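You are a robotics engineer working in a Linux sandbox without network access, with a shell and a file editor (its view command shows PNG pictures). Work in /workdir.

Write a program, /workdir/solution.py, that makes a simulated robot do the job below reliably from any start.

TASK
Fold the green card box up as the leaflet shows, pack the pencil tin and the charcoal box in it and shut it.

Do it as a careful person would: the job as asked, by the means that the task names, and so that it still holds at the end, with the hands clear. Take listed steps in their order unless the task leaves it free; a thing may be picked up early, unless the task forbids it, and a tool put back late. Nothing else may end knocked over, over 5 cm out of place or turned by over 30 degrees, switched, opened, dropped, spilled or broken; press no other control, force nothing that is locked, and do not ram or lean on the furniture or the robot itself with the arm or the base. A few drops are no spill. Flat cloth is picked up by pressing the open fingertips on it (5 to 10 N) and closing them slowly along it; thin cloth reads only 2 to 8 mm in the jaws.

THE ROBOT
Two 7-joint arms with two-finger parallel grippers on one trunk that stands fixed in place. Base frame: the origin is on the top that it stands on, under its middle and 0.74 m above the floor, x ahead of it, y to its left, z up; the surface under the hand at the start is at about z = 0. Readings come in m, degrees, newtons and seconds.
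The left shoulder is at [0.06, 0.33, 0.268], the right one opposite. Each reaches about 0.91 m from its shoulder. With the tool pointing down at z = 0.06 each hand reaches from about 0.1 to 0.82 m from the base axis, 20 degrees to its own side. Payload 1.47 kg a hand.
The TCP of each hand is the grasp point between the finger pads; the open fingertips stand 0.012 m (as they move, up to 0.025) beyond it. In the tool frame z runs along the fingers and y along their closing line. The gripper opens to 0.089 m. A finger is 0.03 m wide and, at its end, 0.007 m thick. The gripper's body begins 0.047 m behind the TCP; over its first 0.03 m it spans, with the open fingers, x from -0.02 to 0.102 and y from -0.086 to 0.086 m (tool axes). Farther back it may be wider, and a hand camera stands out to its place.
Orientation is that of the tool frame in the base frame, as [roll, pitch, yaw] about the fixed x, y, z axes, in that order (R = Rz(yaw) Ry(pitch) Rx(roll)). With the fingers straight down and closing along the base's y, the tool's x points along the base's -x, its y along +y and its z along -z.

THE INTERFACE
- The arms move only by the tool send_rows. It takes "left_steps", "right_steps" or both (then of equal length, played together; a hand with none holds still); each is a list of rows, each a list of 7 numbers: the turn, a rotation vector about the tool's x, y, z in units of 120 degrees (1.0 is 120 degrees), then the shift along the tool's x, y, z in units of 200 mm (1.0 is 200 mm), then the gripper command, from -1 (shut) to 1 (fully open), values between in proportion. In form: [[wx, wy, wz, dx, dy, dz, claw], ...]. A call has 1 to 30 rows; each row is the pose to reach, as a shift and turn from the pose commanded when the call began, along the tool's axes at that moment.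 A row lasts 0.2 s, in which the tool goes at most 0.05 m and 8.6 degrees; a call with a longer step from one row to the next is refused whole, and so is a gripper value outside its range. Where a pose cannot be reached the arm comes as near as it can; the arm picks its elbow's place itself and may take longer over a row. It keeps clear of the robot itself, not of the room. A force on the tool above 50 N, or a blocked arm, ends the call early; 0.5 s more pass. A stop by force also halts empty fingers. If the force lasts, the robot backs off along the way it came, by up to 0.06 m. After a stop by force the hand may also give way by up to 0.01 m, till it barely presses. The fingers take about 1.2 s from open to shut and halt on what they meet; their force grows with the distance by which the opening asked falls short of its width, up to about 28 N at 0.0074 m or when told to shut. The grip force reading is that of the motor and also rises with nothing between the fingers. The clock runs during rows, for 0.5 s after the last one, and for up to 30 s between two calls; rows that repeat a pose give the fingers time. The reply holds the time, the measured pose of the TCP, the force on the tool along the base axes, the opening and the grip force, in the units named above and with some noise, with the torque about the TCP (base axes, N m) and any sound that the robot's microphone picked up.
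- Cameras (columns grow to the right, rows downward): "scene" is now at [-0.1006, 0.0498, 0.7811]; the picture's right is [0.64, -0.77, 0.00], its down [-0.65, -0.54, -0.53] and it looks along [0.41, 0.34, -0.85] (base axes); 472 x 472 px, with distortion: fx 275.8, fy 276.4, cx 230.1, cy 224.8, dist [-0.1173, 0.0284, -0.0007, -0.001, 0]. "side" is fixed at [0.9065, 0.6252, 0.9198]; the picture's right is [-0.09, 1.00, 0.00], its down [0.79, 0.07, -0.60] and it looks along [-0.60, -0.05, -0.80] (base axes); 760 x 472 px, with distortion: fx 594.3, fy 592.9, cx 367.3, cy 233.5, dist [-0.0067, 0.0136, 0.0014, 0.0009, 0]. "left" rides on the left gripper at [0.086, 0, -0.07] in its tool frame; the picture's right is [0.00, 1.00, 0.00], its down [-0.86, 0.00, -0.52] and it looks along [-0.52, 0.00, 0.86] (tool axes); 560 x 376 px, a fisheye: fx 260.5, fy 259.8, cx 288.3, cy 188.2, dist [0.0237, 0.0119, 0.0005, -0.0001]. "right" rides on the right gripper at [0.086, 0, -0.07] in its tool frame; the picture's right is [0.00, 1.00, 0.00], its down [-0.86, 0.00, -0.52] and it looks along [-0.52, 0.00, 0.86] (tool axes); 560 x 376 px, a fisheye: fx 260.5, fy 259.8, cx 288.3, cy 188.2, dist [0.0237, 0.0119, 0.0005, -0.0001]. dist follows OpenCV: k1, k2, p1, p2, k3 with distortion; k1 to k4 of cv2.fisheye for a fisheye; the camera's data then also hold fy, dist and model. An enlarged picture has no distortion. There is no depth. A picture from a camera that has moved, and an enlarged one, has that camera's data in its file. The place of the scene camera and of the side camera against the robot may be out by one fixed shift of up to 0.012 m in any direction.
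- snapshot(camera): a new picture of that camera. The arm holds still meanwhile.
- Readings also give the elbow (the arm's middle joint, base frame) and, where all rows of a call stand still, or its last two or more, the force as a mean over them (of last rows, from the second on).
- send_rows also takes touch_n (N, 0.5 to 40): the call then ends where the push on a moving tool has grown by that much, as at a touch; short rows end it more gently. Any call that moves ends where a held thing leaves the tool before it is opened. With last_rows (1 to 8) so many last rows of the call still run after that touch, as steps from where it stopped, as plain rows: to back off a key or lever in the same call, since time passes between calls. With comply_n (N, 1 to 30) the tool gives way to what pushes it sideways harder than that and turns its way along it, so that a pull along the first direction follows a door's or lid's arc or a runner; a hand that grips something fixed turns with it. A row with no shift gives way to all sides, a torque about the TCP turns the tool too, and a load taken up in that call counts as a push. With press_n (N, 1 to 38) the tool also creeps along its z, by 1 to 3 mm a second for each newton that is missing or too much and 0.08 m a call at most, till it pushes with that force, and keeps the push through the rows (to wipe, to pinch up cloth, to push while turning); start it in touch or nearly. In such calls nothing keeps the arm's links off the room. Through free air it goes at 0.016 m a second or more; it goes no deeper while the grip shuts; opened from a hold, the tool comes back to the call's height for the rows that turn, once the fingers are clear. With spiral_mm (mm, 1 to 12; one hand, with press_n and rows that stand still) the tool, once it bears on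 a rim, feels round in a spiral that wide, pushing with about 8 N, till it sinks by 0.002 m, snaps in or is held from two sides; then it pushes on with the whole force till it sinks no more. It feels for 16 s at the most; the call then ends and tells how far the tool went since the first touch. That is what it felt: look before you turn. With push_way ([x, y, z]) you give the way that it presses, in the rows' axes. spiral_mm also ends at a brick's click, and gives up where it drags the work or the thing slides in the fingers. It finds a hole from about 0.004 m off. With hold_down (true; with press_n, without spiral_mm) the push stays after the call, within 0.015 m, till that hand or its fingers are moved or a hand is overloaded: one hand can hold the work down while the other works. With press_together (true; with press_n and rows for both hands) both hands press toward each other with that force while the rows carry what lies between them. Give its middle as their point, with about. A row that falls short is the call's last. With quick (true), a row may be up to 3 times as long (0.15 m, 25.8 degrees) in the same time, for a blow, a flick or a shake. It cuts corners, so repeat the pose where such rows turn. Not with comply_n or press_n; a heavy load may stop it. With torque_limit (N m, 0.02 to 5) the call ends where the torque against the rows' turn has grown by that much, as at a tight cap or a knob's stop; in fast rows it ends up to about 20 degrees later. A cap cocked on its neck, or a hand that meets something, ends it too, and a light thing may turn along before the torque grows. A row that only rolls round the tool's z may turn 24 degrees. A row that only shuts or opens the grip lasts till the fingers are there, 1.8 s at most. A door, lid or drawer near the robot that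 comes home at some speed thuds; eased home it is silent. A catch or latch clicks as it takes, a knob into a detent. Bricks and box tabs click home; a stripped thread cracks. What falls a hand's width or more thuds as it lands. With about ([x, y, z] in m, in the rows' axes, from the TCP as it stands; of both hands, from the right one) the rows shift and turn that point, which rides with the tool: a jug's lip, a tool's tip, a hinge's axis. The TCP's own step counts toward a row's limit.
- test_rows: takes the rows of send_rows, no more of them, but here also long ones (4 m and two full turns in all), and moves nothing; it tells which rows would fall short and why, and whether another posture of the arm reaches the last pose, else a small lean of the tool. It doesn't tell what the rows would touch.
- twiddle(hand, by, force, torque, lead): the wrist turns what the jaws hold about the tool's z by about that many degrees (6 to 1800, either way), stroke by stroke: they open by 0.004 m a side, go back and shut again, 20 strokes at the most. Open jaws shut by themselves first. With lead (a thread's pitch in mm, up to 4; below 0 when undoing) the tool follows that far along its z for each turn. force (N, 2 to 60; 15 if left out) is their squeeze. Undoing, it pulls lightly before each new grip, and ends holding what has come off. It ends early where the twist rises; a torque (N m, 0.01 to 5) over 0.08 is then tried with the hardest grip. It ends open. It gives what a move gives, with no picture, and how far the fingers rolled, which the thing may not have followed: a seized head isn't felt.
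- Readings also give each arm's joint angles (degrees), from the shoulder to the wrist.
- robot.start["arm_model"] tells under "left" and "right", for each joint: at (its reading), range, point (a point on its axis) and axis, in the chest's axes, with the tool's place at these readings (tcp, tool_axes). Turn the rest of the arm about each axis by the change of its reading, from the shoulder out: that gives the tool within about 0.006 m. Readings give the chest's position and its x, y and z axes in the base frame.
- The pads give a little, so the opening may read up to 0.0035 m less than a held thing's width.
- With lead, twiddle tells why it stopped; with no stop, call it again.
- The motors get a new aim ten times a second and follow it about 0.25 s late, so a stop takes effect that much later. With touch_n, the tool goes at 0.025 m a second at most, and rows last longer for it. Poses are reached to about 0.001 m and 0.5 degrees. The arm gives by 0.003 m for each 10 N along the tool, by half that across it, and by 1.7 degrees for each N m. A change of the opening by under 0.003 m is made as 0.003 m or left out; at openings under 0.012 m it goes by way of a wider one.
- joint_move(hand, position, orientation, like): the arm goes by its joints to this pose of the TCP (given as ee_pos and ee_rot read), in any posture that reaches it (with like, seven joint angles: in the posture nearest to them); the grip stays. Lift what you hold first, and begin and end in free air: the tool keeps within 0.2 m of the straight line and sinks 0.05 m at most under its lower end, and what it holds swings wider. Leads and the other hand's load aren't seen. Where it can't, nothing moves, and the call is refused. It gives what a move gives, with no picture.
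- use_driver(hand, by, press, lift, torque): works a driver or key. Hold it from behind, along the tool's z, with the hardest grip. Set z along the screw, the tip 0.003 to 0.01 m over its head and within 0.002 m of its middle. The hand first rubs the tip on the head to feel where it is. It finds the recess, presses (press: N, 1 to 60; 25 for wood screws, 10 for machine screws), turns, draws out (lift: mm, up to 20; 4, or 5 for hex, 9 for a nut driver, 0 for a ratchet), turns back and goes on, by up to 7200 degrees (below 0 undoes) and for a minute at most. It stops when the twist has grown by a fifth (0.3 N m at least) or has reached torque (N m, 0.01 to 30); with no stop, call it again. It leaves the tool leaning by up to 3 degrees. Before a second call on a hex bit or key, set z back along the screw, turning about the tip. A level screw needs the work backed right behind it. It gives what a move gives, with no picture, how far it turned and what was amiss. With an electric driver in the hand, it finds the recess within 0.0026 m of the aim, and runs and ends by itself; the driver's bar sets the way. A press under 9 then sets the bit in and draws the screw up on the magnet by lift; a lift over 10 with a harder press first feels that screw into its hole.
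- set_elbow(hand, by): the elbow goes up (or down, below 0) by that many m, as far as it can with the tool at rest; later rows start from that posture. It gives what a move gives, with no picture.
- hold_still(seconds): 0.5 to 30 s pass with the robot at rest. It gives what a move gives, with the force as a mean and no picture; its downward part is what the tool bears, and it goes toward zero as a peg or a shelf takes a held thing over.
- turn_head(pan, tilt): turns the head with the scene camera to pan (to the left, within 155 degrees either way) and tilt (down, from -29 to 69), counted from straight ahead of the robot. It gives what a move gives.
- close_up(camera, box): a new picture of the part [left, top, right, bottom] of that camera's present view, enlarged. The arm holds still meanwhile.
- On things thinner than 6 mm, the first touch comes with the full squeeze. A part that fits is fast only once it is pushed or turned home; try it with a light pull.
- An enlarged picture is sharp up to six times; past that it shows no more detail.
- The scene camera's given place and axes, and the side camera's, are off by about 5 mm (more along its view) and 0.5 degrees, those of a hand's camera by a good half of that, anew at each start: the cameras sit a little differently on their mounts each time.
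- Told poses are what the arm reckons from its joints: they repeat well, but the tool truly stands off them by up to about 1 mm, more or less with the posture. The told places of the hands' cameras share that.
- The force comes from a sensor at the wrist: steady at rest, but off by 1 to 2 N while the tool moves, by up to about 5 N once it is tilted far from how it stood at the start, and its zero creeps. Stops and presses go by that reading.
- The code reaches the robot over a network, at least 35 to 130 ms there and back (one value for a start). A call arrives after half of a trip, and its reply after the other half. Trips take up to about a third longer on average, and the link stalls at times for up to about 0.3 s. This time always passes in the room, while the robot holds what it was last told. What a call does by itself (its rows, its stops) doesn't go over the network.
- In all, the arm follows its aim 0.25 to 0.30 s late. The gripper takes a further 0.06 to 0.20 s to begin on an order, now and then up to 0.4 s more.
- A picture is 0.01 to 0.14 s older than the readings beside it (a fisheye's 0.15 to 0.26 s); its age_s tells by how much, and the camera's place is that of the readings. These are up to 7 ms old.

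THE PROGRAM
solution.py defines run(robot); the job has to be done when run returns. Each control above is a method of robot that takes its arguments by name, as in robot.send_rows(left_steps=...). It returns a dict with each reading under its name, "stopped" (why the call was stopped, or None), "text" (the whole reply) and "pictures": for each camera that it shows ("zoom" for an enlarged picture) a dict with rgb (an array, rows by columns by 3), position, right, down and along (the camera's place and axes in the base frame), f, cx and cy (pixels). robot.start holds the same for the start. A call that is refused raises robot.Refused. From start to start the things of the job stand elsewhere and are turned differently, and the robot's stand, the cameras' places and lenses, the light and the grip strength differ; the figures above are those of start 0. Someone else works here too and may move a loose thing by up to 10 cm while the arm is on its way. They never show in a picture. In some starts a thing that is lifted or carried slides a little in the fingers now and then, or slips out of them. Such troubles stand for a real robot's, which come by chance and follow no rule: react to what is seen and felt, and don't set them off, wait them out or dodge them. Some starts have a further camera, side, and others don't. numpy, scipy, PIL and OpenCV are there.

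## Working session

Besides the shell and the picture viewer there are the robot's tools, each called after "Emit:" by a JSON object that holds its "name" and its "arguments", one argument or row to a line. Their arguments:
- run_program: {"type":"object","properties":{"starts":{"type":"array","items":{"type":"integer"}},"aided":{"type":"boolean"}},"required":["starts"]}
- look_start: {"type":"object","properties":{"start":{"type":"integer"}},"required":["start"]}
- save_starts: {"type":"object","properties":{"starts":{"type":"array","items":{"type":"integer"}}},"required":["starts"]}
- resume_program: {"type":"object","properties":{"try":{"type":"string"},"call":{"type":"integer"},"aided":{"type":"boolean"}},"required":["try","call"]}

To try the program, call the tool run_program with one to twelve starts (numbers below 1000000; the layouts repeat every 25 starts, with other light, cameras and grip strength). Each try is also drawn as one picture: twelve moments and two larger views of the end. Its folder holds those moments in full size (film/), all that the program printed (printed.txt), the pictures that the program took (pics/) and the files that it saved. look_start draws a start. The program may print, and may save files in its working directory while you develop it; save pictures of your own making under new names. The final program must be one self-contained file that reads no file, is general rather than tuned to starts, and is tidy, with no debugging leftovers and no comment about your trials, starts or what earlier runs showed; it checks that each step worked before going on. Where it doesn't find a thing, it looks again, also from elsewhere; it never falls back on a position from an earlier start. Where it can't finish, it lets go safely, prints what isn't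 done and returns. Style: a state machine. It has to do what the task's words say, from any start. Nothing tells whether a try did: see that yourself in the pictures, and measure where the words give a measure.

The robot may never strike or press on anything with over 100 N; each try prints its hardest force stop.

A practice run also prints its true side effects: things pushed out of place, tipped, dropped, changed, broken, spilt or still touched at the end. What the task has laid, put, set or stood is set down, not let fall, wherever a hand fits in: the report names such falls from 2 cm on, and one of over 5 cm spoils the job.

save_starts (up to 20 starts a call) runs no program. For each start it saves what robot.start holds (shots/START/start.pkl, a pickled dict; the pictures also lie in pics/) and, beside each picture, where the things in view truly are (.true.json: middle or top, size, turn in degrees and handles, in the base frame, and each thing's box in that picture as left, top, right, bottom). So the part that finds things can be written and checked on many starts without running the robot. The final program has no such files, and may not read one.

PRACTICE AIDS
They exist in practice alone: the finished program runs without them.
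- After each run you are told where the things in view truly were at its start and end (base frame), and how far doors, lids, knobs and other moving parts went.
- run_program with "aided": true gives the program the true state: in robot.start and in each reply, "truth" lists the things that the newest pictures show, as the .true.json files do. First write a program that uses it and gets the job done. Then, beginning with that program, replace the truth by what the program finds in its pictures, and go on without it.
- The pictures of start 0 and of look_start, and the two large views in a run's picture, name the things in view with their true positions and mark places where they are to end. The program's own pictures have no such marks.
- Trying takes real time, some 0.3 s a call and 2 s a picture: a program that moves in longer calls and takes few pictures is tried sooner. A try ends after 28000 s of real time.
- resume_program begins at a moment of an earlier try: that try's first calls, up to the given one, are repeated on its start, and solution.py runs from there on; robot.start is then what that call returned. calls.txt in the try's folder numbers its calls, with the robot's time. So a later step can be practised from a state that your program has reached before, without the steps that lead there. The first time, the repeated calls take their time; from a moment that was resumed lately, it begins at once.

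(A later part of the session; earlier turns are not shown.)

```bash
cd /workdir; cat src/30_plan.py src/40_arms.py
```

```text
# ---------------------------------------------------------------------------------- where to work

STEADY, WORKING = 0, 1
HOLD_TILT = 47
ENOUGH, AMPLE = 0.012, 0.024
MOVE_COST = 0.15
SIGN = {"right": 1, "left": -1}
TRAY = {"front wall": 89.5, "wall top": 86.5, "inner wall": 93,
        **{f"{side} {part}": 89 for side in SIGN for part in ("side", "front ear")}}
OPEN = {"back wall": 45, "lid": 17}
SHUT = {"back wall": 89, "lid": 93, "flap": 87}


class Need:
    """Fingertip points (x, y, z and maybe a tilt about x, in the box's frame) that a hand must reach,
    turned in one of these ways."""

    def __init__(self, role, width, turns, *points):
        self.role, self.width, self.turns, self.points = role, width, turns, np.array([p[:3] for p in points])
        self.poses = np.array([[tip(rx(sum(p[3:])) @ R, p[:3], width) for p in points] for R in turns])


class Stage:
    """The room that a piece of work takes: the creases that it sets, points that must lie on the table,
    and the hands' needs, that of a steady hand first."""

    def __init__(self, result, firm, *needs):
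        self.result, self.needs = result, needs
        self.firm = np.vstack([rectangle(0.16, 0.16), np.reshape(firm, (-1, 3))])


def upright(*cameras):
    return [down(camera) for camera in cameras]


def holding(y, way, leans):
    return Need(STEADY, 0, [leaning(way + lean, HOLD_TILT) for lean in leans], (0, y, 0.012), (0, y, 0.09))


def lid_finger(tilt):
    return [leaning(way, tilt, camera) for way in (-90, -100, -80, -110, -70) for camera in (90, -90)]


def work_stages():
    """name: the ways in which that step can be done."""
    straight, wide = (0, 8, -8, 16, -16), (0, 15, -15, 30, -30, 45, -45)
    stages = {
        "front wall": [Stage(TRAY, [(0, -0.205, 0)], holding(0.058, -90, straight),
                             Need(WORKING, 0.045, upright(0, 180), (0, -0.176, 0), (0, -0.07, 0.005),
                                  (0, -0.158, 0.068, 38), (0, -0.06, 0.043, 38)))],
        "flap": [Stage({"flap": 58}, [(0, 0.34, 0)], holding(0.18, 90, straight),
                       Need(WORKING, 0.03, upright(0, 180), (0, 0.321, 0, -5), (0, 0.25, 0.03, -16), (0, 0.28, 0.09, -16)))],
        "back wall": [Stage(OPEN, [],
                            Need(STEADY, 0.035, upright(0, 180), (0, FRONT_WALL_Y, 0.03), (0, FRONT_WALL_Y, 0.03, 12)),
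                            Need(WORKING, 0, lid_finger(50), (0, 0.35, 0.015), (0, 0.165, 0.135), (0, 0.085, 0.04)))],
        "lid": [Stage(SHUT, [], Need(STEADY, 0, [leaning(90, 25, 180)], (0, -0.13, 0.04), (0, -0.08, 0.055, -15)),
                      Need(WORKING, 0, lid_finger(45), (0, 0.22, 0.08), (0, 0.08, 0.125), (0, 0.015, 0.06)))],
    }
    for name, y in PACKED_Y.items():
        stages[name] = [Stage({}, [], Need(WORKING, 0.06, upright(0, 180), (0, y, 0.008), (0, y, 0.09)))]
    for side, s in SIGN.items():
        leans = np.array([0, 10, -10, 20, 30, 40, 50, 60]) * s
        stages[f"{side} side"] = [
            Stage({f"{side} side": 87}, [(s * 0.155, end * 0.02, 0)], holding(end * 0.058, end * -90, end * leans),
                  Need(WORKING, 0.06, upright(end * -90), (s * 0.118, end * 0.02, 0), (s * 0.02, end * -0.035, 0.02)))
            for end in (1, -1)]
        stages[f"{side} wing"] = [
            Stage({f"{side} wing": 92}, [(s * 0.14, y, 0), (0, 0.28, 0)], holding(y + end * 0.027, end * -90, end * leans[:n]),
                  Need(WORKING, 0.04, upright(end * -90), (s * 0.116, y, 0), (s * 0.03, y - end * 0.05, 0.015)))
            for end, y, n in ((1, 0.235, 8), (-1, 0.205, 4))]
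        for ear, end, holds in (("back", 1, [holding(0.262, -90, wide), holding(-0.058, 90, straight)]),
                                ("front", -1, [holding(0.058, -90, straight)])):
            sweep = Need(WORKING, 0, upright(0, 180, -90),
                         (s * 0.115, end * 0.12, 0.01), (s * 0.05, end * 0.055, 0.01), (s * 0.125, end * 0.05, 0.035))
            stages[f"{side} {ear} ear"] = [Stage({f"{side} {ear} ear": 86}, hold.points[0] * [1, 1.1, 0], hold, sweep) for hold in holds]
    return stages


STAGES = work_stages()


def wall_grips(angles):
    """The poses (in the box's frame) at which a hand can take the box by a wall that stands."""
    grips = []
    if angles["inner wall"] > 80:
        grips += [tip(R, (x, FRONT_WALL_Y, 0.03)) for x in (0, 0.03, -0.03) for R in upright(0, 180)]
    for side, s in SIGN.items():
        if angles[f"{side} side"] > 75 and angles["back wall"] < 20:
            grips += [tip(R, (s * 0.0865, y, 0.03)) for y in (0, 0.04, -0.04) for R in upright(-90, 90)]
    return np.array(grips)


def in_parts(function, places, size=2000):
    return np.concatenate([function(places[i:i + size]) for i in range(0, max(len(places), 1), size)])


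def card_room(room, card, firm, places):
    """The room that the card has toward the furniture and the table's edge, and what stands up toward the robot."""
    B = flat(places)
    return np.minimum.reduce([room.to_furniture(apply(B, card)).min(-1) - 0.003, room.on_table(apply(B, firm)).min(-1) + 0.005,
                              room.to_robot(apply(B, card[card[:, 2] > 0.015])).min(-1, initial=1) + 0.005])


def rate(room, stage, card, hands, places):
    """For each place, the room (up to AMPLE) that a stage has there, then the best turn for each of its needs."""
    B, rating = flat(places), np.zeros((len(places), 1 + len(stage.needs)))
    score = rating[:, 0]
    score[:] = np.minimum(card_room(room, card, stage.firm, places), AMPLE)
    steady = np.zeros((len(places), len(hand_balls(0)) + ARM_BALLS, 3))
    for k, need in enumerate(stage.needs):
        best = np.full(len(places), -1.0)
        in_reach = norm(apply(B, need.points) - SHOULDER[hands[need.role]] * [1, 1, 0]).max(-1) < (0.75 if need.turns[0][2, 2] < -0.99 else 0.88)
        for j, poses in enumerate(need.poses):
            rows = np.nonzero((score > 0) & (best < score) & in_reach)[0]
            centres, radii, free = room.fit(hands[need.role], B[rows, None] @ poses, need.width)
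            free = np.minimum(free.min(-1), score[rows])
            if k:
                mine, other = (centres[free > 0], radii), (steady[rows[free > 0], None], radii)
                free[free > 0] = np.minimum.reduce([free[free > 0], apart(some(mine, 0, ARM_BALLS), other).min(-1),
                                                    apart(some(mine, ARM_BALLS), some(other, 0, ARM_BALLS)).min(-1)])
            better = free > best[rows]
            best[rows[better]], rating[rows[better], 1 + k] = free[better], j
            if need.role == STEADY:
                steady[rows[better]] = centres[better, 0]
        score[:] = best
    return rating


def grip_room(room, grips, places):
    """The room that the best grip of either hand has at each place."""
    B, best = flat(places), np.full(len(places), -1.0)
    for hand, grip in itertools.product(HANDS, grips):
        rows = np.nonzero((best < AMPLE) & (norm(places[:, :2] - SHOULDER[hand][:2]) < 0.82))[0]
        best[rows] = np.maximum(best[rows], room.fit(hand, B[rows] @ grip, 0.035)[2])
    return best


def near_item(name, places, points, radii=0.0):
    """How near these points or balls come to a loose thing at each of its places."""
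    def nearest(part):
        outside = abs(apply(np.linalg.inv(flat(part)), points)) - np.array(ITEMS[name]) * [0.5, 0.5, 1]
        return (norm(np.maximum(outside, 0)) - radii).min(-1)

    return in_parts(nearest, places, 200)


def near_items(card, items, places):
    """How near the card, at each of its places, comes to the loose things (name: place)."""
    nearest = np.ones(len(places))
    for name, place in items.items():
        x, y, _ = coordinates(np.linalg.inv(flat(place)), apply(flat(places), card))
        nearest = np.minimum(nearest, np.maximum(abs(x) - ITEMS[name][0] / 2, abs(y) - ITEMS[name][1] / 2).min(-1))
    return nearest


class Map:
    """The places that the box can be slid to from where it is, each with the cost of the way there."""

    def __init__(self, room, angles, items, start, reach, turn):
        grips, card = wall_grips(angles), card_points(angles, 0.05)
        step = np.array([0.02, 0.02, 7.5]) if len(grips) else np.array([0.01, 0.01, 7.5])
        half = np.round([reach, reach, turn if len(grips) else 0] / step).astype(int)
        cells = np.argwhere(np.ones(2 * half + 1))
        places = start + (cells - half) * step
        inside = (room.on_table(places * [1, 1, 0]) > 0.03) & (room.to_leaflet(places * [1, 1, 0]) > 0.07)
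        cells, places = cells[inside], places[inside]
        free = in_parts(lambda part: card_room(room, card, rectangle(0.15, 0.15), part), places)
        origin = np.argmin(norm((places - start) / step))
        least = min(0, free[origin] - 0.002)
        if len(grips):
            free[free > least] = np.minimum(free[free > least], in_parts(lambda part: grip_room(room, grips, part), places[free > least]))
        keep = (free > least) | (np.arange(len(free)) == origin)
        cells, self.places, free, origin = cells[keep], places[keep], free[keep], keep[:origin].sum()
        blocked = in_parts(lambda part: near_items(card, items, part), self.places) < 0.02
        toll = 1 + 3 * np.clip(1 - free / AMPLE, 0, 3) + 2 * blocked
        a, b = cKDTree(cells).query_pairs(1.8, output_type="ndarray").T
        lengths = norm((self.places[a] - self.places[b]) * [1, 1, 0.002]) * (toll[a] + toll[b]) / 2
        graph = coo_matrix((lengths, (a, b)), (len(cells), len(cells)))
        self.cost, self.previous = dijkstra(graph, directed=False, indices=origin, return_predecessors=True)
        self.cost += MOVE_COST * blocked
        self.step = step * (half > 0)

    def route(self, node):
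        nodes = [node]
        while self.previous[nodes[-1]] >= 0:
            nodes.append(self.previous[nodes[-1]])
        return self.places[nodes[::-1]]


class Station:
    """A step's stage at the best of some places, with its hands (steady, working) and how each is turned."""

    def __init__(self, room, angles, name, stage, hands, places):
        self.name, self.stage, self.hands = name, stage, hands
        self.card = np.vstack([card_points(angles, 0.05), card_points({**angles, **stage.result}, 0.05)])
        rating = in_parts(lambda part: rate(room, stage, self.card, hands, part), places)
        self.rooms, best = rating[:, 0], np.argmax(rating[:, 0])
        self.place, self.room, self.route = places[best], rating[best, 0], places[best, None]
        self.turns = [need.turns[int(j)] for need, j in zip(stage.needs, rating[best, 1:])]
        self.poses = [need.poses[int(j)] for need, j in zip(stage.needs, rating[best, 1:])]

    def room_for(self, name, places):
        """How far a loose thing at these places is from the box on its route, and from the hands at their work."""
        card = apply(flat(np.vstack([self.route[:-1:3], self.place])), self.card).reshape(-1, 3)
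        nearest = near_item(name, places, card)
        for need, poses in zip(self.stage.needs, self.poses):
            balls = hand_balls(need.width)
            centres = apply(flat(self.place) @ poses, balls[:, :3]).reshape(-1, 3)
            nearest = np.minimum(nearest, near_item(name, places, centres, np.tile(balls[:, 3], len(poses))))
        return nearest


def stations(room, angles, names, places):
    return [Station(room, angles, name, stage, (OTHER[hand], hand), places)
            for name in names for stage in STAGES[name] for hand in HANDS]


def cramped(room):
    """What too little room is worth, as a way to slide the box."""
    return np.where(room > 0, 10 * (AMPLE - room) + 80 * np.maximum(ENOUGH - room, 0), np.inf)


def find_station(room, angles, items, place, names, later):
    """A station for one of these steps that has room, takes little moving of the box and suits the later steps too."""
    here = stations(room, angles, names, place[None])
    best = max(here, key=lambda station: station.room)
    if best.room >= ENOUGH:
        return best
    for reach, turn in ((0.16, 45), (0.3, 75), (1.1, 195)):
        area = Map(room, angles, items, place, reach, turn)
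        found = stations(room, angles, names, area.places)
        costs = np.array([area.cost + cramped(station.rooms) for station in found])
        if costs.min() < 2 * reach + 0.1:
            break
    if MOVE_COST + costs.min() >= cramped(best.room):
        if best.room <= 0:
            raise Failed(f"found no place with room for the {names[0]}")
        return best
    cost = costs.min(0)
    nodes = np.nonzero(cost < cost.min() + 3 * MOVE_COST)[0]
    for name in (names[1:] and names) + later[:3]:
        if len(nodes):
            nodes = nodes[np.max([other.rooms for other in stations(room, angles, [name], area.places[nodes])], 0) > ENOUGH + 0.004]
            cost[nodes] -= MOVE_COST
    node = np.argmin(cost)
    best, route = found[np.argmin(costs[:, node])], area.route(node)
    around = np.array(list(itertools.product((0, -0.3, 0.3), repeat=3))) * area.step
    best = Station(room, angles, best.name, best.stage, best.hands, route[-1] + around)
    best.route = np.vstack([route, best.place])
    return best


# ---------------------------------------------------------------------------------- moving the arms

def polar(hand, M):
    """A pose as azimuth, radius and height about the shoulder, the fingers' lean (two numbers) and their roll."""
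    offset = M[:3, 3] - SHOULDER[hand]
    R = rz(-heading(offset)) @ M[:3, :3]
    lean = unit(np.cross(-UP, R[:, 2])) * np.degrees(np.arccos(np.clip(-R[2, 2], -1, 1)))
    return np.array([heading(offset), norm(offset[:2]), M[2, 3], lean[0], lean[1], heading(spin(lean).T @ R[:, 0])])


def from_polar(hand, q):
    azimuth, radius, height, _, _, roll = q.T
    position = np.stack([radius * cos(azimuth), radius * sin(azimuth), height], -1) + SHOULDER[hand] * [1, 1, 0]
    return pose(rz(azimuth) @ spin(q[:, 3:] * [1, 1, 0]) @ down(roll), position)


def rows_between(a, b):
    """About how many rows it takes from one polar pose to another."""
    azimuth, radius, height, lean_x, lean_y, roll = (b - a).T
    length = np.sqrt((np.radians(azimuth) * (a + b).T[1] / 2) ** 2 + radius ** 2 + height ** 2)
    return np.maximum(length / 0.038, np.sqrt(lean_x ** 2 + lean_y ** 2 + (azimuth + roll) ** 2) / 7.6) + 0.1 * length / 0.038


class Arms:
    """Both arms: their last readings and orders, straight moves, and ways round what stands in the room."""

    def __init__(self, robot):
        self.robot, self.reading, self.heard = robot, robot.start, ""
        self.aim = {hand: self.pose(hand) for hand in HANDS}
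        self.opening = {hand: self.width(hand) for hand in HANDS}
        self.room, self.clutter = None, None
        self.busy, self.loaded = None, None

    def call(self, control, **arguments):
        try:
            reply = getattr(self.robot, control)(**arguments)
        except self.robot.Refused as refusal:
            raise Failed(f"{control} was refused: {refusal}") from refusal
        self.reading = {**self.reading, **reply}
        self.heard += str(reply.get("heard", ""))
        return reply

    def pose(self, hand):
        turn = Rotation.from_euler("xyz", self.reading[f"{hand}_ee_rot"], degrees=True)
        return pose(turn.as_matrix(), self.reading[f"{hand}_ee_pos"])

    def width(self, hand):
        return self.reading[f"{hand}_gripper_width"]

    def force(self, hand):
        return np.array(self.reading[f"{hand}_ft_force"])

    def joints(self, hand):
        return np.array(self.reading[f"{hand}_joint angles"]) * MIRROR[hand]

    def balls(self, hand):
        return posture(hand, self.pose(hand), self.width(hand), self.joints(hand))[:2]

    def wait(self, seconds):
        self.call("hold_still", seconds=float(seconds))

    def row(self, hand, goal, width):
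        aim = self.aim[hand]
        step = aim[:3, :3].T @ (goal[:3, 3] - aim[:3, 3])
        return np.r_[turn_between(aim, goal) / 120, step / 0.2, np.clip(width / 0.0445 - 1, -1, 1)]

    def move(self, hand, *waypoints, step=0.04, turn=8.0, pause=0, **options):
        """Goes straight through poses or (pose, opening) pairs. Tells whether touch_n ended the move."""
        track, start, opening = [], self.aim[hand], self.opening[hand]
        for waypoint in waypoints:
            goal, width = waypoint if isinstance(waypoint, tuple) else (waypoint, opening)
            distance, angle = gap(start, goal)
            n = int(np.ceil(max(distance / step, angle / turn, abs(width - opening) / 0.015, 1) - 1e-6))
            track += [(between(start, goal, i / n), opening + (width - opening) * i / n) for i in range(1, n + 1)]
            start, opening = goal, width
        track += [(start, opening)] * pause
        for _ in range(len(track) + 5):
            rows = list(itertools.takewhile(lambda r: abs(r).max() <= 1, (self.row(hand, *entry) for entry in track[:30])))
            reply = self.call("send_rows", **{f"{hand}_steps": np.array(rows).tolist()}, **options)
            stopped, done = reply["stopped"], len(rows)
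            if stopped and (number := re.search(r"row (\d+)", stopped)):
                done = min(int(number.group(1)), done)
            self.aim[hand], self.opening[hand] = track[done - 1]
            if any("out of reach" in key for key in reply) and gap(self.aim[hand], self.pose(hand))[0] > 0.006:
                stopped = stopped or "it falls short"
            if stopped or "press_n" in options:
                self.aim[hand] = self.pose(hand)
            if stopped and "touch_n" in options and "as much as" in stopped:
                return True
            if stopped and ("left the tool" not in stopped or hand == self.loaded):
                raise Failed(f"the {hand} arm was stopped: {stopped}")
            track = track[done - 1 if stopped else done:]
            if not track:
                return False
        raise Failed(f"the {hand} arm keeps being stopped")

    def arrive(self, hand, tolerance=0.0012):
        """Makes sure, in free air, that the hand is where it was sent."""
        goal = self.aim[hand]
        for attempt in range(4):
            distance, angle = gap(self.pose(hand), goal)
            if distance < tolerance * max(1, attempt) and angle < 0.7 * max(1, attempt):
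                return
            if attempt == 0:
                self.wait(0.5)
                continue
            self.aim[hand] = self.pose(hand)
            if attempt == 3 or distance > 0.05:
                raise Failed(f"the {hand} hand doesn't get to where it was sent")
            self.move(hand, goal, step=0.01, pause=2)

    def straighten(self, hand):
        """Brings the elbow and the wrist back to the posture that the plans reckon with; the hand stays."""
        M, width = self.aim[hand], self.width(hand)
        joints = np.linspace(self.joints(hand), solve(hand, M), 6)
        poses = pose(M[:3, :3], links(hand, joints)[:, 6, 3])
        centres, radii, _ = posture(hand, poses, width, joints)
        if norm(centres[0] - centres[-1]).max() < 0.02 or norm(poses[:, :3, 3] - M[:3, 3]).max() > 0.02:
            return
        if apart((centres, radii), self.balls(OTHER[hand])).min() > 0.01 and self.room.fit(hand, M, width)[2] > 0:
            turn = Rotation.from_matrix(M[:3, :3]).as_euler("xyz", degrees=True)
            try:
                self.call("joint_move", hand=hand, position=M[:3, 3].tolist(), orientation=turn.tolist(),
                          like=(joints[-1] * MIRROR[hand]).tolist())
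            except Failed:
                self.call("set_elbow", hand=hand, by=0.1)

    def grip(self, hand, width):
        self.move(hand, (self.aim[hand], width), pause=2)
        return self.width(hand)

    def lift(self, hand, height, step=0.02):
        """Straight up, to a TCP at least that high."""
        self.move(hand, shift(z=max(0, height - self.aim[hand][2, 3])) @ self.aim[hand], step=step)
        self.aim[hand] = self.pose(hand)

    def clearance(self, hand, poses, width, clutter, others, joints=None):
        """The room left at each pose, also toward the things on the table and a set of balls."""
        centres, radii, free = self.room.fit(hand, poses, width, joints)
        tool = some((centres, radii), ARM_BALLS)
        if hand == self.loaded:
            load = apply(poses, [(0.045, 0, 0.005), (-0.045, 0, 0.005)])
            tool = np.hstack([tool[0], load]), np.r_[tool[1], 0.028, 0.028]
            free = np.minimum(free, np.minimum(self.room.to_furniture(load), self.room.to_robot(load)).min(-1) - 0.028)
        free = np.minimum.reduce([free, (tool[0][..., 2] - tool[1]).min(-1), apart(tool, (clutter, 0.005))])
        return free if others is None else np.minimum(free, apart((centres, radii), others))

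    def way(self, hand, goal, width, others):
        """The quickest of many ways to the goal that keeps clear, as a list of poses, or None."""
        ends, random = np.array([polar(hand, self.aim[hand]), polar(hand, goal)]), np.random.default_rng(0)
        vias = ends + random.random((700, 2, 1)) ** 3 * (ends[::-1] - ends) * 0.6
        scale = np.linspace(0, 1, len(vias))[:, None] ** 0.7
        vias += random.normal(size=vias.shape) * scale[..., None] * [10, 0, 0, 5, 5, 15]
        vias[..., 1] += scale * (random.uniform(0.22, 0.5, vias.shape[:2]) - vias[..., 1]) * (random.random(vias.shape[:2]) < 0.6)
        vias[..., 2] = np.minimum(vias[..., 2] + scale * random.uniform(0, 0.4, vias.shape[:2]), max(TRAVEL_Z, ends[:, 2].max()))
        erect = random.random(len(vias)) < scale[:, 0] / 2
        vias[erect, :, 3:] = ends[:, 3:] * [0.3, 0.3, 1]
        effort = rows_between(ends[0], vias[:, 0]) + rows_between(vias[:, 0], vias[:, 1]) + rows_between(vias[:, 1], ends[1])
        clutter, wanted = self.clutter(), solve(hand, goal)
        at_ends = self.clearance(hand, np.array([self.aim[hand], goal]), width, clutter, others, np.array([self.joints(hand), wanted]))
        for i in np.argsort(effort + (10 * vias[..., 2].sum(1) if hand == self.loaded else 0)):
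            corners = [ends[0], *vias[i], ends[1]]
            steps = [np.linspace(a, b, int(rows_between(a, b) + 1.5) + 1)[1:] for a, b in zip(corners, corners[1:])]
            poses = from_polar(hand, np.vstack(steps))
            away = norm(poses[:, None, :3, 3] - [self.aim[hand][:3, 3], goal[:3, 3]])
            needed = np.minimum(0.012, (at_ends - 0.003 + 0.1 * away).min(1))
            if (self.clearance(hand, poses[::2], width, clutter, others) < needed[::2] - 0.03).any():
                continue
            joints = np.array(list(itertools.accumulate(poses, lambda seed, M: solve(hand, M, seed), initial=self.joints(hand)))[1:])
            if abs(joints[-1] - wanted)[3:].max() < 35 and (self.clearance(hand, poses, width, clutter, others, joints) >= needed).all():
                return list(poses)
        return None

    def follow(self, hand, path, width):
        self.move(hand, *[(M, width) for M in path[:1]], *path[1:], step=0.025 if hand == self.loaded else 0.045, turn=8.4)
        self.straighten(hand)
        self.arrive(hand)

    def give_way(self, hand, balls):
        """Takes the arm to the nearest resting pose that is clear of these balls."""
        now, width = polar(hand, self.aim[hand]), self.opening[hand]
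        rests = np.array(list(itertools.product(range(-135, 136, 15), (0.27, 0.34, 0.42, 0.5, 0.6), (0.2, TRAVEL_Z), [0], [0],
                                                {np.clip(now[5], -140, 140), now[5] / 2})))
        poses = from_polar(hand, rests)
        good = np.nonzero(self.clearance(hand, poses, width, self.clutter(), None) > 0.015)[0]
        good = good[in_parts(lambda part: apart(posture(hand, part, width), balls), poses[good], 50) > 0.03]
        for i in good[np.argsort(rows_between(now, rests[good]))][:6]:
            if path := self.way(hand, poses[i], width, self.balls(OTHER[hand])):
                return self.follow(hand, path, width)
        raise Failed(f"the {hand} arm finds nowhere to rest")

    def travel(self, hand, goal, width, then=()):
        """Takes the hand to the goal. An idle other arm gives way, also to the poses that then follow."""
        other, wide = OTHER[hand], max(width, self.width(hand))
        self.aim[hand] = self.pose(hand)
        path = self.way(hand, goal, wide, self.balls(other))
        needed = posture(hand, np.array([goal, *then]), wide)
        if other != self.busy and (not path or apart(needed, self.balls(other)).min() < 0.015):
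            centres, radii, _ = posture(hand, np.array([*(self.way(hand, goal, wide, None) or [goal]), *then]), wide)
            self.give_way(other, (centres.reshape(-1, 3), np.tile(radii, len(centres))))
            path = self.way(hand, goal, wide, self.balls(other))
        if not path:
            raise Failed(f"the {hand} arm finds no clear way")
        self.follow(hand, path, width)
```

```bash
cd /workdir; cat src/50_shot.py src/55_eyes.py src/60_skills.py
```

```text
# ---------------------------------------------------------------------------------- pictures

HAND_CAMERA = pose(np.array([[0, 1, 0], [-0.856, 0, -0.517], [-0.517, 0, 0.856]]).T, (0.086, 0, -0.07))


def fixed_balls():
    """Balls that cover the mast, the arms' columns and their base plates."""
    parts = MAST + list(COLUMN.values())
    balls = np.array([(*centre, radius) for a, b, radius in parts for centre in np.linspace(a, b, int(norm(np.subtract(b, a)) / radius) + 2)])
    return balls[:, :3], balls[:, 3]


def joined(*sets):
    return np.vstack([balls[0] for balls in sets]), np.concatenate([balls[1] for balls in sets])


def hidden(eye, points, balls):
    """Whether a ball stands between the eye and each point. Balls at the eye itself don't count."""
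    centres, radii = balls[0] - eye, balls[1]
    far = norm(centres) > np.maximum(radii + 0.005, 0.055)
    rays = points - eye
    along = np.clip(unit(rays) @ centres[far].T, 0, norm(rays)[..., None])
    return (dot(centres, centres)[far] - 2 * along * (unit(rays) @ centres[far].T) + along ** 2 < radii[far] ** 2).any(-1)


class Shot:
    """A picture, its camera's pose, and the balls of the robot that may hide things in it."""

    def __init__(self, picture, balls, hand=None):
        self.picture, self.balls, self.hand = picture, balls, hand
        axes = Rotation.from_matrix(np.array([picture["right"], picture["down"], picture["along"]]).T).as_matrix()
        self.told = self.camera = pose(axes, picture["position"])

    def project(self, points):
        """Columns and rows of the points, and whether they are in the picture."""
        picture, k = self.picture, self.picture.get("dist")
        x, y, z = coordinates(np.linalg.inv(self.camera), points)
        off_axis = np.arctan2(np.hypot(x, y), z)
        if picture.get("model") == "fisheye":
            scale = off_axis * np.polyval([*k[::-1], 1], off_axis ** 2) / (np.hypot(x, y) + 1e-12)
            u, v, inside = x * scale, y * scale, off_axis < 1.1
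        else:
            u, v, inside = x / np.maximum(z, 0.01), y / np.maximum(z, 0.01), off_axis < 0.93
            if k is not None:
                r2 = np.minimum(u * u + v * v, 2)
                scale = np.polyval([k[4], k[1], k[0], 1], r2)
                u, v = (u * scale + 2 * k[2] * u * v + k[3] * (r2 + 2 * u * u), v * scale + k[2] * (r2 + 2 * v * v) + 2 * k[3] * u * v)
        pixels = np.stack([picture["f"] * u + picture["cx"], picture.get("fy", picture["f"]) * v + picture["cy"]], -1)
        return pixels, inside & ((pixels > 2) & (pixels < np.array(picture["rgb"].shape[1::-1]) - 3)).all(-1)


class Eyes:
    """What is known of the box and the loose things, and the looks that keep it up to date."""

    def __init__(self, arms):
        self.arms, arms.clutter = arms, self.solid_points
        self.place, self.angles, self.items = None, dict.fromkeys(PANELS, 0.0), {}
        self.packed, self.mounts, self.tied = set(), {}, None
        self.random = np.random.default_rng(0)

    def box(self):
        """The box's pose; while a hand holds it, it goes where that hand goes."""
        if not self.tied:
            return flat(self.place)
        hand, position = self.tied
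        return flat(self.place + (self.arms.pose(hand)[:3, 3] - position) * [1, 1, 0])

    def tie(self, hand):
        if self.place is not None:
            self.place = place_of(self.box())
        self.tied = (hand, self.arms.pose(hand)[:3, 3]) if hand else None

    def loose(self):
        return {name: place for name, place in self.items.items() if name not in self.packed}

    def forget(self, name):
        self.packed.add(name)

    def remember(self, name, place):
        self.packed.discard(name)
        self.items[name] = place

    def solid_points(self, without=None):
        points = [np.array([[0, 0, -1.0]])]
        if self.place is not None:
            points.append(apply(self.box(), card_points(self.angles, 0.03)))
        points += [apply(flat(place), rim(rectangle(*ITEMS[name]), 0.02)[0]) for name, place in self.loose().items() if name != without]
        return np.vstack(points)

    def shot(self, camera):
        picture = self.arms.call("snapshot", camera=camera)["pictures"][camera]
        return Shot(picture, joined(fixed_balls(), *map(self.arms.balls, HANDS)), camera if camera in HANDS else None)

    def view(self, points, hands=HANDS, rolls=(-150, 150)):
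        """Takes a free hand to where its camera sees the points well, and takes a picture."""
        arms, options, count = self.arms, [], 400
        middle, size = points.mean(0), norm(points - points.mean(0)).max()
        for hand in (hand for hand in hands if hand != arms.busy):
            width, other = arms.opening[hand], arms.balls(OTHER[hand])
            lean = np.maximum(0, self.random.uniform(-40, 50, count))
            R = rz(heading(middle - SHOULDER[hand])) @ ry(-lean) @ down(self.random.uniform(*rolls, count))
            aims = middle + self.random.normal(0, 0.05, (count, 3)) * [1, 1, 0]
            distance = self.random.uniform(0.18, 0.3 + size, (count, 1))
            poses = pose(R, aims - distance * (R @ HAND_CAMERA[:3, 2]) - R @ HAND_CAMERA[:3, 3])
            poses = poses[(poses[:, 2, 3] > 0.09) & (poses[:, 2, 3] < TRAVEL_Z)]
            free = arms.clearance(hand, poses, width, self.solid_points(), other if arms.busy else None)
            for M in poses[free > 0.015]:
                camera, (centres, radii, _) = M @ HAND_CAMERA, posture(hand, M, width)
                x, y, z = coordinates(np.linalg.inv(camera), points)
                seen = (abs(np.arctan2(x, z)) < 0.9) & (abs(np.arctan2(y, z)) < 0.62)
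                seen &= ~hidden(camera[:3, 3], points, joined(fixed_balls(), other, (centres, radii)))
                worth = (seen * np.minimum(1, 0.2 / norm(points - camera[:3, 3])) ** 0.4).mean()
                worth += 0.15 * (hand in self.mounts) - 0.3 * (apart((centres, radii), other) < 0.015)
                options.append((worth - 0.004 * rows_between(polar(hand, arms.aim[hand]), polar(hand, M)), hand, M))
        if not options:
            raise Failed("no hand finds a place to look from")
        _, hand, M = max(options, key=lambda option: option[0])
        arms.travel(hand, M, arms.opening[hand])
        return self.shot(hand)


# ---------------------------------------------------------------------------------- handiwork

HOLD_FORCE, DRAG_FORCE = 26, 8
FOLDS = {"side": (152, 8, 4.5), "wing": (157, 8, 4.5), "flap": (112, 1, 16)}    # over-fold to, seconds there, hand's tilt


class Hands:
    """What the hands do to the box and to the loose things."""

    def __init__(self, arms, eyes):
        self.arms, self.eyes = arms, eyes
        self.holding, self.push_way = None, None
        self.follows = 0.65

    def box(self):
        return self.eyes.box()

    # -- holding the card down

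    def hold(self, station):
        hand, R, point = station.hands[STEADY], station.turns[0], station.stage.needs[0].points[0]
        if self.holding == (hand, R.tolist(), point.tolist()):
            return False
        self.release()
        arms, B = self.arms, self.box()

        def at(z):
            return B @ tip(R, (*point[:2], z), x=-0.015)

        arms.travel(hand, at(0.09), 0, [at(0.004)])
        if arms.move(hand, at(0.012), step=0.005, touch_n=6):
            raise Failed("something is in the holding hand's way")
        arms.move(hand, at(0.004), step=0.003)
        fingers = at(0)[:3, 2]
        self.push_way = unit(-UP - 0.35 * unit(fingers * [1, 1, 0]))
        arms.busy, self.holding = hand, (hand, R.tolist(), point.tolist())
        force = HOLD_FORCE * min(1, (0.8 / norm((at(0)[:3, 3] - SHOULDER[hand])[:2])) ** 2.5)
        arms.move(hand, pause=10, press_n=force, hold_down=True, push_way=(at(0)[:3, :3].T @ self.push_way).tolist())
        if arms.force(hand)[2] < HOLD_FORCE / 2:
            raise Failed("the holding hand doesn't bear on the card")
        self.eyes.tie(hand)
        return True

    def release(self):
        """Tells whether a hand was holding the card down."""
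        if not self.holding:
            return False
        arms, hand, self.holding = self.arms, self.holding[0], None
        self.eyes.tie(None)
        arms.busy, arms.aim[hand] = None, arms.pose(hand)
        eased = pose(p=-0.018 * self.push_way) @ arms.aim[hand]
        arms.move(hand, eased, shift(z=0.08) @ eased, step=0.02)
        arms.arrive(hand, 0.003)
        return True

    # -- folding

    def land(self, hand, at, then):
        """Sets the fingertips on the table and tells at what height they met it; at(z) is the pose for a height."""
        arms = self.arms
        arms.travel(hand, *at(0.085), then)
        if arms.move(hand, at(0.025), at(0.007), step=0.005, touch_n=5):
            raise Failed("the fingers came down on something")
        arms.arrive(hand)
        arms.move(hand, at(-0.004), step=0.003, touch_n=1.5)
        height = arms.aim[hand][2, 3] - at(0)[0][2, 3]
        if height > 0.0026:
            raise Failed("the fingers came down on the card")
        return height

    def fold(self, station):
        """Lifts a panel by its edge, folds it well past upright so that the crease takes a set, and lets it spring back."""
        arms, hand, name, need = self.arms, station.hands[WORKING], station.name, station.stage.needs[1]
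        goal, seconds, last_tilt = FOLDS[name.split()[-1]]
        crease, outline = PANELS[name][1:]
        first, last = apply(np.linalg.inv(crease), need.points[:2])
        length, crease = apply(np.linalg.inv(crease), outline)[:, 0].max(), crease @ shift(y=first[1])
        R, slide, width = crease[:3, :3].T @ station.turns[1], last[1] - first[1], need.width
        finger, radius = np.sign(R[0, 1]), (length + CARD) * sin(39) + 0.001

        def at(u, z, v=0.0, tilt=4.5):
            return self.box() @ crease @ tip(ry(tilt) @ R, (u, v, z), width, finger), width

        def lifting(angle):
            return at(length * cos(angle) - 0.0015 * sin(angle) - 0.011, table + (length + CARD) * sin(angle))

        def over(angle):
            return at(radius * cos(angle) + 0.0015 * sin(angle), table + 0.0015 + radius * sin(angle) - 0.0015 * cos(angle),
                      np.interp(angle, [85, 115], [0, slide]), last_tilt)

        def folded():
            u, _, z = apply(np.linalg.inv(self.box() @ crease) @ arms.pose(hand), [tip_offset(arms.width(hand), finger)])[0]
            return np.degrees(np.arctan2(z - table - 0.0015, u) + np.arcsin(0.0015 / np.hypot(u, z)))

        if self.eyes.angles[name] < 45:
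            table = self.land(hand, lambda z: at(length + 0.012, z), self.box() @ station.poses[1])
            for top in (30, 39, 39, 39, 39):
                arms.move(hand, at(length + 0.002, table), at(length - 0.0055, table), *map(lifting, np.linspace(0, top, 9)), pause=3)
                if top > 35 and 2 < arms.force(hand) @ (self.box() @ crease)[:3, 0] < 9:
                    break
                arms.move(hand, at(length + 0.008, table + length * sin(top)), at(length + 0.008, table + 0.0005), pause=1)
            else:
                raise Failed(f"the {name} doesn't come up")
        else:
            table, outside = 0.0007, length * cos(self.eyes.angles[name]) + 0.016
            arms.travel(hand, *at(outside, 0.085), self.box() @ station.poses[1])
            arms.move(hand, at(outside, table + radius), step=0.01)
        arms.move(hand, at(0.002, table + radius, tilt=last_tilt), step=0.005, turn=3, pause=1)
        angle = goal
        arms.move(hand, *map(over, np.linspace(90, angle, 9)[1:]), step=0.02, pause=1)
        while folded() < goal - 1 and angle < goal + 20:
            angle += min(8, 1.2 * (goal - folded()))
            arms.move(hand, over(angle), pause=2)
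        arms.wait(seconds)
        arms.move(hand, *map(over, np.arange(angle - 15, 114, -15)),
                  *[at(u, z, slide, last_tilt) for u, z in ((0, radius), (0.012, radius), (0.025, 0.085))], step=0.02)

    def ear(self, station):
        """Sweeps an ear round its upright crease with the shut fingers, then sets its side wall upright again."""
        arms, hand, R, B = self.arms, station.hands[WORKING], station.turns[1], self.box()
        s, end = np.sign(station.stage.needs[1].points[0, :2])

        def at(angle, off=0.0015, z=0.01):
            along, outward = np.array([-s * sin(angle), end * cos(angle), 0]), np.array([s * cos(angle), end * sin(angle), 0])
            corner = np.clip(4 * R.T @ outward, -1, 1) * [0.015, 0.012, 0]
            return B @ tip(R, np.array([s * 0.0865, end * 0.0782, z]) + 0.042 * along + off * outward + R @ corner)

        def beside(x, z):
            return B @ tip(R, (s * (x + (0.015 if abs(R[0, 0]) > 0.5 else 0.012)), end * 0.05, z))

        start = np.clip(self.eyes.angles[station.name], 0, 60)
        arms.travel(hand, at(start, 0.022, 0.075), 0, B @ station.poses[1])
        if arms.move(hand, at(start, 0.022), step=0.005, touch_n=5):
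            raise Failed("the fingers came down on something")
        arms.move(hand, *map(at, np.linspace(start, 90, 8)), *map(at, np.linspace(90, 152, 7)[1:]))
        arms.wait(5)
        arms.move(hand, *map(at, np.linspace(152, 70, 5)[1:]), at(70, z=0.075), beside(0.11, 0.075), beside(0.11, 0.035))
        arms.move(hand, beside(0.085, 0.035), step=0.01, pause=1)
        arms.move(hand, beside(0.11, 0.035), beside(0.11, 0.085), step=0.02)

    def front_wall(self, station):
        """Stands the front wall up, rolls its top and the inner wall over the ears, and presses the tabs into their slots."""
        arms, hand, crease = self.arms, station.hands[WORKING], PANELS["front wall"][1]
        R, length = crease[:3, :3].T @ station.turns[1], 0.1025
        outer = np.sign(R[0, 1])

        def at(u, z, tilt=6.5, width=0.04, finger=outer):
            return self.box() @ crease @ tip(ry(tilt) @ R, (u, 0, z), width, finger), width

        def arc(hinge, radius, angles):
            return [at(hinge + radius * cos(a) - 0.0015 * sin(a), table + (radius + 0.002) * sin(a)) for a in angles]

        def top(angle, depth=0.0):
            return at(-0.002 - 0.021 * sin(angle) + (0.002 - depth) * cos(angle),
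                      0.0507 + 0.021 * cos(angle) + (0.002 - depth) * sin(angle), 2)

        def inner(u, z, tilt=0.0, width=0.028):
            return at(u, z, tilt, width, -outer)

        def rolling(angle):
            u, z = -0.0066 - 0.041 * cos(angle) - 0.0005 * sin(angle), 0.0515 - 0.041 * sin(angle) + 0.0005 * cos(angle)
            across = np.array([0.002 - u, z - np.interp(angle, [10, 68], [0.025, 0.0135])])
            return inner(u, z, heading(across), norm(across))

        if self.eyes.angles["front wall"] < 25:
            table = self.land(hand, lambda z: at(length + 0.012, z), self.box() @ station.poses[1])
            for _ in range(3):
                enter = [at(u, table) for u in (length + 0.002, length - 0.0055, length - 0.011)]
                arms.move(hand, *enter, *arc(0.0525, 0.039, np.linspace(0, 48, 11)), pause=1)
                arms.move(hand, at(length + 0.008, table + 0.029), at(length + 0.008, table + 0.0005), pause=1)
                arms.move(hand, *enter, *arc(0, length - 0.013, np.r_[0, np.linspace(0, 45, 12)]), pause=3)
                if 1 < arms.force(hand) @ (self.box() @ crease)[:3, 0] < 8:
                    break
                arms.move(hand, at(length + 0.008, 0.065), at(length + 0.008, table + 0.0005), pause=1)
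            else:
                raise Failed("the front wall doesn't come up")
            arms.move(hand, at(0.03, 0.07), at(0, 0.071), step=0.01, pause=1)
            arms.move(hand, *[top(a, 0.007) for a in np.linspace(0, 75, 13)[1:]])
            arms.wait(8)
            arms.move(hand, *map(top, (60, 30, 0)), at(0.04, 0.085), at(0.08, 0.085), inner(0.055, 0.085, 38, 0.054), pause=1)
        else:
            arms.travel(hand, *inner(0.08, 0.1, 38, 0.054), self.box() @ station.poses[1])
            arms.move(hand, inner(0.055, 0.085, 38, 0.054))
        path = ((0.02, 0.084), (-0.005, 0.082), (-0.027, 0.074), (-0.042, 0.06))
        arms.move(hand, *[inner(u, z, 38, 0.054) for u, z in path], step=0.008, pause=1)
        arms.move(hand, *map(rolling, (10, 25, 40, 55)), step=0.004, turn=4, pause=1)
        arms.move(hand, inner(-0.022, 0.012), inner(-0.0235, 0.0048), step=0.004, pause=1)
        arms.move(hand, inner(-0.006, 0.0075, width=0), pause=3)
        pinched = arms.width(hand)
        arms.move(hand, inner(-0.018, 0.007, width=0.032), pause=1)
        arms.move(hand, inner(-0.018, 0.085, width=0.032), step=0.02)
        if pinched > 0.0125:
            raise Failed("the inner wall doesn't come home")
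        arms.move(hand, inner(-0.008, 0.075, width=0), inner(-0.008, 0.06, width=0), pause=1)
        arms.move(hand, inner(-0.008, 0.05, width=0), step=0.003, touch_n=2)
        arms.move(hand, pause=20, press_n=15)
        arms.lift(hand, 0.11)

    def back_wall(self, station):
        """One hand tips the tray, the other reaches under the lid and carries it up and over to set the back wall's crease."""
        arms, (steady, hand), B = self.arms, station.hands, self.box()
        grip = tip(station.turns[0], (0, FRONT_WALL_Y, 0.03))

        def at(y, z):
            return B @ tip(station.turns[1], (0, y, z))

        self.take_wall(steady, grip, B @ station.poses[0])
        B = self.box()
        arms.travel(hand, at(0.36, 0.1), 0, B @ station.poses[1])
        arms.move(steady, B @ shift(z=0.002) @ about(rx(12), (0, -0.083, 0)) @ grip, turn=3)
        arms.move(hand, at(0.36, 0.015), at(0.268, 0.015), step=0.025, pause=1)
        arms.move(steady, B @ grip, turn=3, pause=1)
        path = ((0.268, 0.03), (0.262, 0.055), (0.245, 0.085), (0.22, 0.11), (0.19, 0.13), (0.165, 0.135),
                (0.16, 0.1), (0.145, 0.06), (0.135, 0.03), (0.115, 0.033), (0.1, 0.038), (0.085, 0.04))
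        arms.move(hand, *[at(y, z) for y, z in path], step=0.01)
        arms.wait(8)
        arms.move(hand, at(0.13, 0.04), at(0.18, 0.06), at(0.22, 0.08), at(0.26, 0.12), step=0.02)
        self.leave_wall(steady)

    def lid(self, station):
        """One hand swings the lid over and down; the other backs the box, then tucks the flap in behind the front wall."""
        arms, (steady, hand), B = self.arms, station.hands, self.box()

        def face(y, z, tilt):
            return B @ tip(leaning(90, tilt, 180), (0, y, z), x=-0.015)

        def on_lid(wall, lid, along):
            way, out = np.array([0, cos(wall + lid), sin(wall + lid)]), np.array([0, sin(wall + lid), -cos(wall + lid)])
            hinge = np.array([0, 0.0815 + 0.0494 * cos(wall), 0.0015 + 0.0494 * sin(wall)])
            return B @ tip(station.turns[1], hinge + along * way + 0.008 * out)

        def swing(*path):
            steps = [q for a, b in zip(path, path[1:]) for q in np.linspace(a, b, 5)[1:]]
            arms.move(hand, *[on_lid(*q) for q in steps], step=0.02, pause=1)

        arms.travel(steady, face(-0.12, 0.11, 25), 0, B @ station.poses[0])
        if arms.move(steady, face(-0.11, 0.04, 25), step=0.005, touch_n=5):
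            raise Failed("the fingers came down on something")
        arms.move(steady, face(-0.084, 0.04, 25), step=0.01)
        arms.busy = steady
        wall, lid = self.eyes.angles["back wall"], self.eyes.angles["lid"]
        arms.travel(hand, B @ shift(y=0.03) @ np.linalg.inv(B) @ on_lid(wall - 3, lid - 7, 0.085), 0, B @ station.poses[1])
        swing((wall - 3, lid - 7, 0.085), (max(wall, 60), max(lid, 22), 0.08), (max(wall, 78), max(lid, 22), 0.075),
              (90, max(lid, 22), 0.07), (90, max(lid, 40), 0.064), (90, 55, 0.06), (90, 65, 0.058), (90, 73, 0.058))
        arms.move(steady, face(-0.1, 0.04, 25), face(-0.1, 0.058, 10), step=0.01)
        arms.move(steady, face(-0.068, 0.058, 10), step=0.003, pause=1)
        swing((90, 73, 0.058), (90, 78, 0.059), (90, 83, 0.06), (90, 88, 0.061), (90, 92, 0.062))
        arms.move(steady, face(-0.11, 0.06, 10), step=0.01)
        swing((90, 92, 0.062), (90, 97, 0.064), (90, 102, 0.066))
        arms.wait(3)
        arms.lift(hand, 0.15, step=0.01)
        arms.lift(steady, 0.13)
        arms.busy = None

    # -- moving the box

    def take_wall(self, hand, grip, then):
        arms, M = self.arms, self.box() @ grip
        arms.travel(hand, shift(z=0.06) @ M, 0.035, then)
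        if arms.move(hand, M, step=0.005, touch_n=4):
            raise Failed("the fingers came down on the wall")
        arms.busy = hand
        if not 0.0005 < arms.grip(hand, 0) < 0.013:
            raise Failed("the fingers don't hold the wall")
        self.eyes.tie(hand)

    def leave_wall(self, hand):
        self.eyes.tie(None)
        self.arms.busy = None
        self.arms.grip(hand, 0.035)
        self.arms.lift(hand, 0.12)

    def slide(self, route):
        """Takes the box by a wall and slides it along the route, as far as one grip reaches."""
        def reached(choice):
            free = self.arms.room.fit(choice[0], flat(route) @ choice[1], 0.035)[2]
            count = np.argmin(np.r_[free > 0, False])
            return count, min(free[:count].min(initial=1), ENOUGH), choice[0] in self.eyes.mounts

        hand, grip = max(itertools.product(HANDS, wall_grips(self.eyes.angles)), key=reached)
        route = route[:reached((hand, grip))[0]]
        if len(route) < 2:
            raise Failed("no grip takes the box along its way")
        card = apply(flat(route[::2]), card_points(self.eyes.angles, 0.05)).reshape(-1, 3)
        if apart(self.arms.balls(OTHER[hand]), (card, 0.0)) < 0.03:
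            self.arms.give_way(OTHER[hand], (card, 0.0))
        self.take_wall(hand, grip, flat(route) @ grip)
        self.arms.move(hand, *flat(route[1:]) @ grip, step=0.015, turn=4, pause=1)
        self.leave_wall(hand)
        self.eyes.place = route[-1]

    def drag(self, route):
        """Draws the flat blank some way along the route with the open fingertips; it follows them only in part."""
        arms, B = self.arms, self.box()
        wanted = (route[norm(route[:, :2] - route[0, :2]) < 0.08][-1] - route[0]) * [1, 1, 0]
        stroke = wanted / self.follows
        spots = apply(B, [(x, y, CARD) for x, y in ((0, 0), (0.04, 0), (-0.04, 0), (0, -0.06), (0, 0.08), (0, -0.11), (0, 0.2))])
        spots = spots[arms.room.on_table(spots) > 0.05] - (stroke - wanted) / 2
        strokes = np.array([[tip(down(camera), spot + s * stroke, 0.06) for s in (0, 0.5, 1)]
                            for spot in spots for camera in range(0, 360, 30)])
        free = np.array([arms.room.fit(hand, strokes, 0.06)[2].min(-1) for hand in HANDS])
        which, best = np.unravel_index(np.argmax(np.minimum(free, AMPLE)), free.shape)
        if free.max() <= 0:
            raise Failed("no hand can draw the blank along its way")
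        hand, start = HANDS[which], strokes[best, 0]
        arms.travel(hand, shift(z=0.05) @ start, 0.06, strokes[best])
        arms.move(hand, shift(z=0.012) @ start, step=0.02)
        arms.move(hand, shift(z=-0.004) @ start, step=0.004, touch_n=2)
        arms.move(hand, pause=8, press_n=DRAG_FORCE)
        arms.move(hand, pose(p=stroke) @ arms.aim[hand], step=0.005, pause=1, press_n=DRAG_FORCE)
        arms.lift(hand, 0.08)
        self.eyes.place = route[0] + wanted
        self.eyes.look_at_box()
        if norm(stroke) > 0.03:
            self.follows = np.clip(dot(self.eyes.place - route[0], stroke) / dot(stroke, stroke), 0.5, 0.9)

    # -- the loose things

    def pick(self, name, hand, grasps):
        """Takes the thing up by one of these grasps (poses in its own frame) and tells by which."""
        arms, width = self.arms, ITEMS[name][1]
        self.eyes.look_at_item(name, hand)
        free = self.grasp_room(name, hand, grasps, self.eyes.items[name][None])[0]
        if free.max() <= 0:
            raise Failed(f"the {hand} hand can't get at the {name}")
        grasp = grasps[np.argmax(np.minimum(free, ENOUGH))]
        M = flat(self.eyes.items[name]) @ grasp
        arms.travel(hand, shift(z=0.06) @ M, width + 0.028, [M])
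        if arms.move(hand, M, step=0.005, touch_n=4):
            raise Failed(f"the fingers came down on the {name}")
        if not -0.005 < arms.grip(hand, 0) - width < 0.003:
            raise Failed(f"the fingers don't hold the {name}")
        arms.loaded = hand
        self.eyes.forget(name)
        arms.move(hand, shift(z=0.04) @ M, step=0.015)
        return grasp

    def grasp_room(self, name, hand, grasps, places):
        """For each place of the thing and each grasp, the room that the hand has."""
        poses = flat(places)[:, None] @ grasps
        centres, radii, free = self.arms.room.fit(hand, poses, ITEMS[name][1] + 0.028)
        return np.minimum(free, apart((centres, radii), (self.eyes.solid_points(without=name), 0.0)))

    def put(self, name, hand, M, height):
        """Carries the thing to that height above the pose, sets it down there and lets go."""
        arms, width = self.arms, ITEMS[name][1]
        arms.travel(hand, shift(z=height) @ M, 0, [M])
        if arms.width(hand) < width - 0.006:
            raise Failed(f"the {name} is no longer in the fingers")
        arms.move(hand, shift(z=-0.006) @ M, step=0.004, touch_n=3)
        if arms.aim[hand][2, 3] - M[2, 3] > 0.014:
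            raise Failed(f"the {name} came down on something")
        arms.loaded = None
        arms.grip(hand, width + 0.01)
        arms.move(hand, shift(z=height + 0.01) @ arms.aim[hand], step=0.015)


def item_grasps(name, tilts):
    """Grasps across the thing's width, in its own frame, the plainest first."""
    return np.array([tip(ry(tilt) @ down(camera), (x, 0, 0.003 + 0.015 * sin(abs(tilt))), ITEMS[name][1])
                     for tilt in tilts for x in (0, 0.02, -0.02) for camera in (0, 180)])
```

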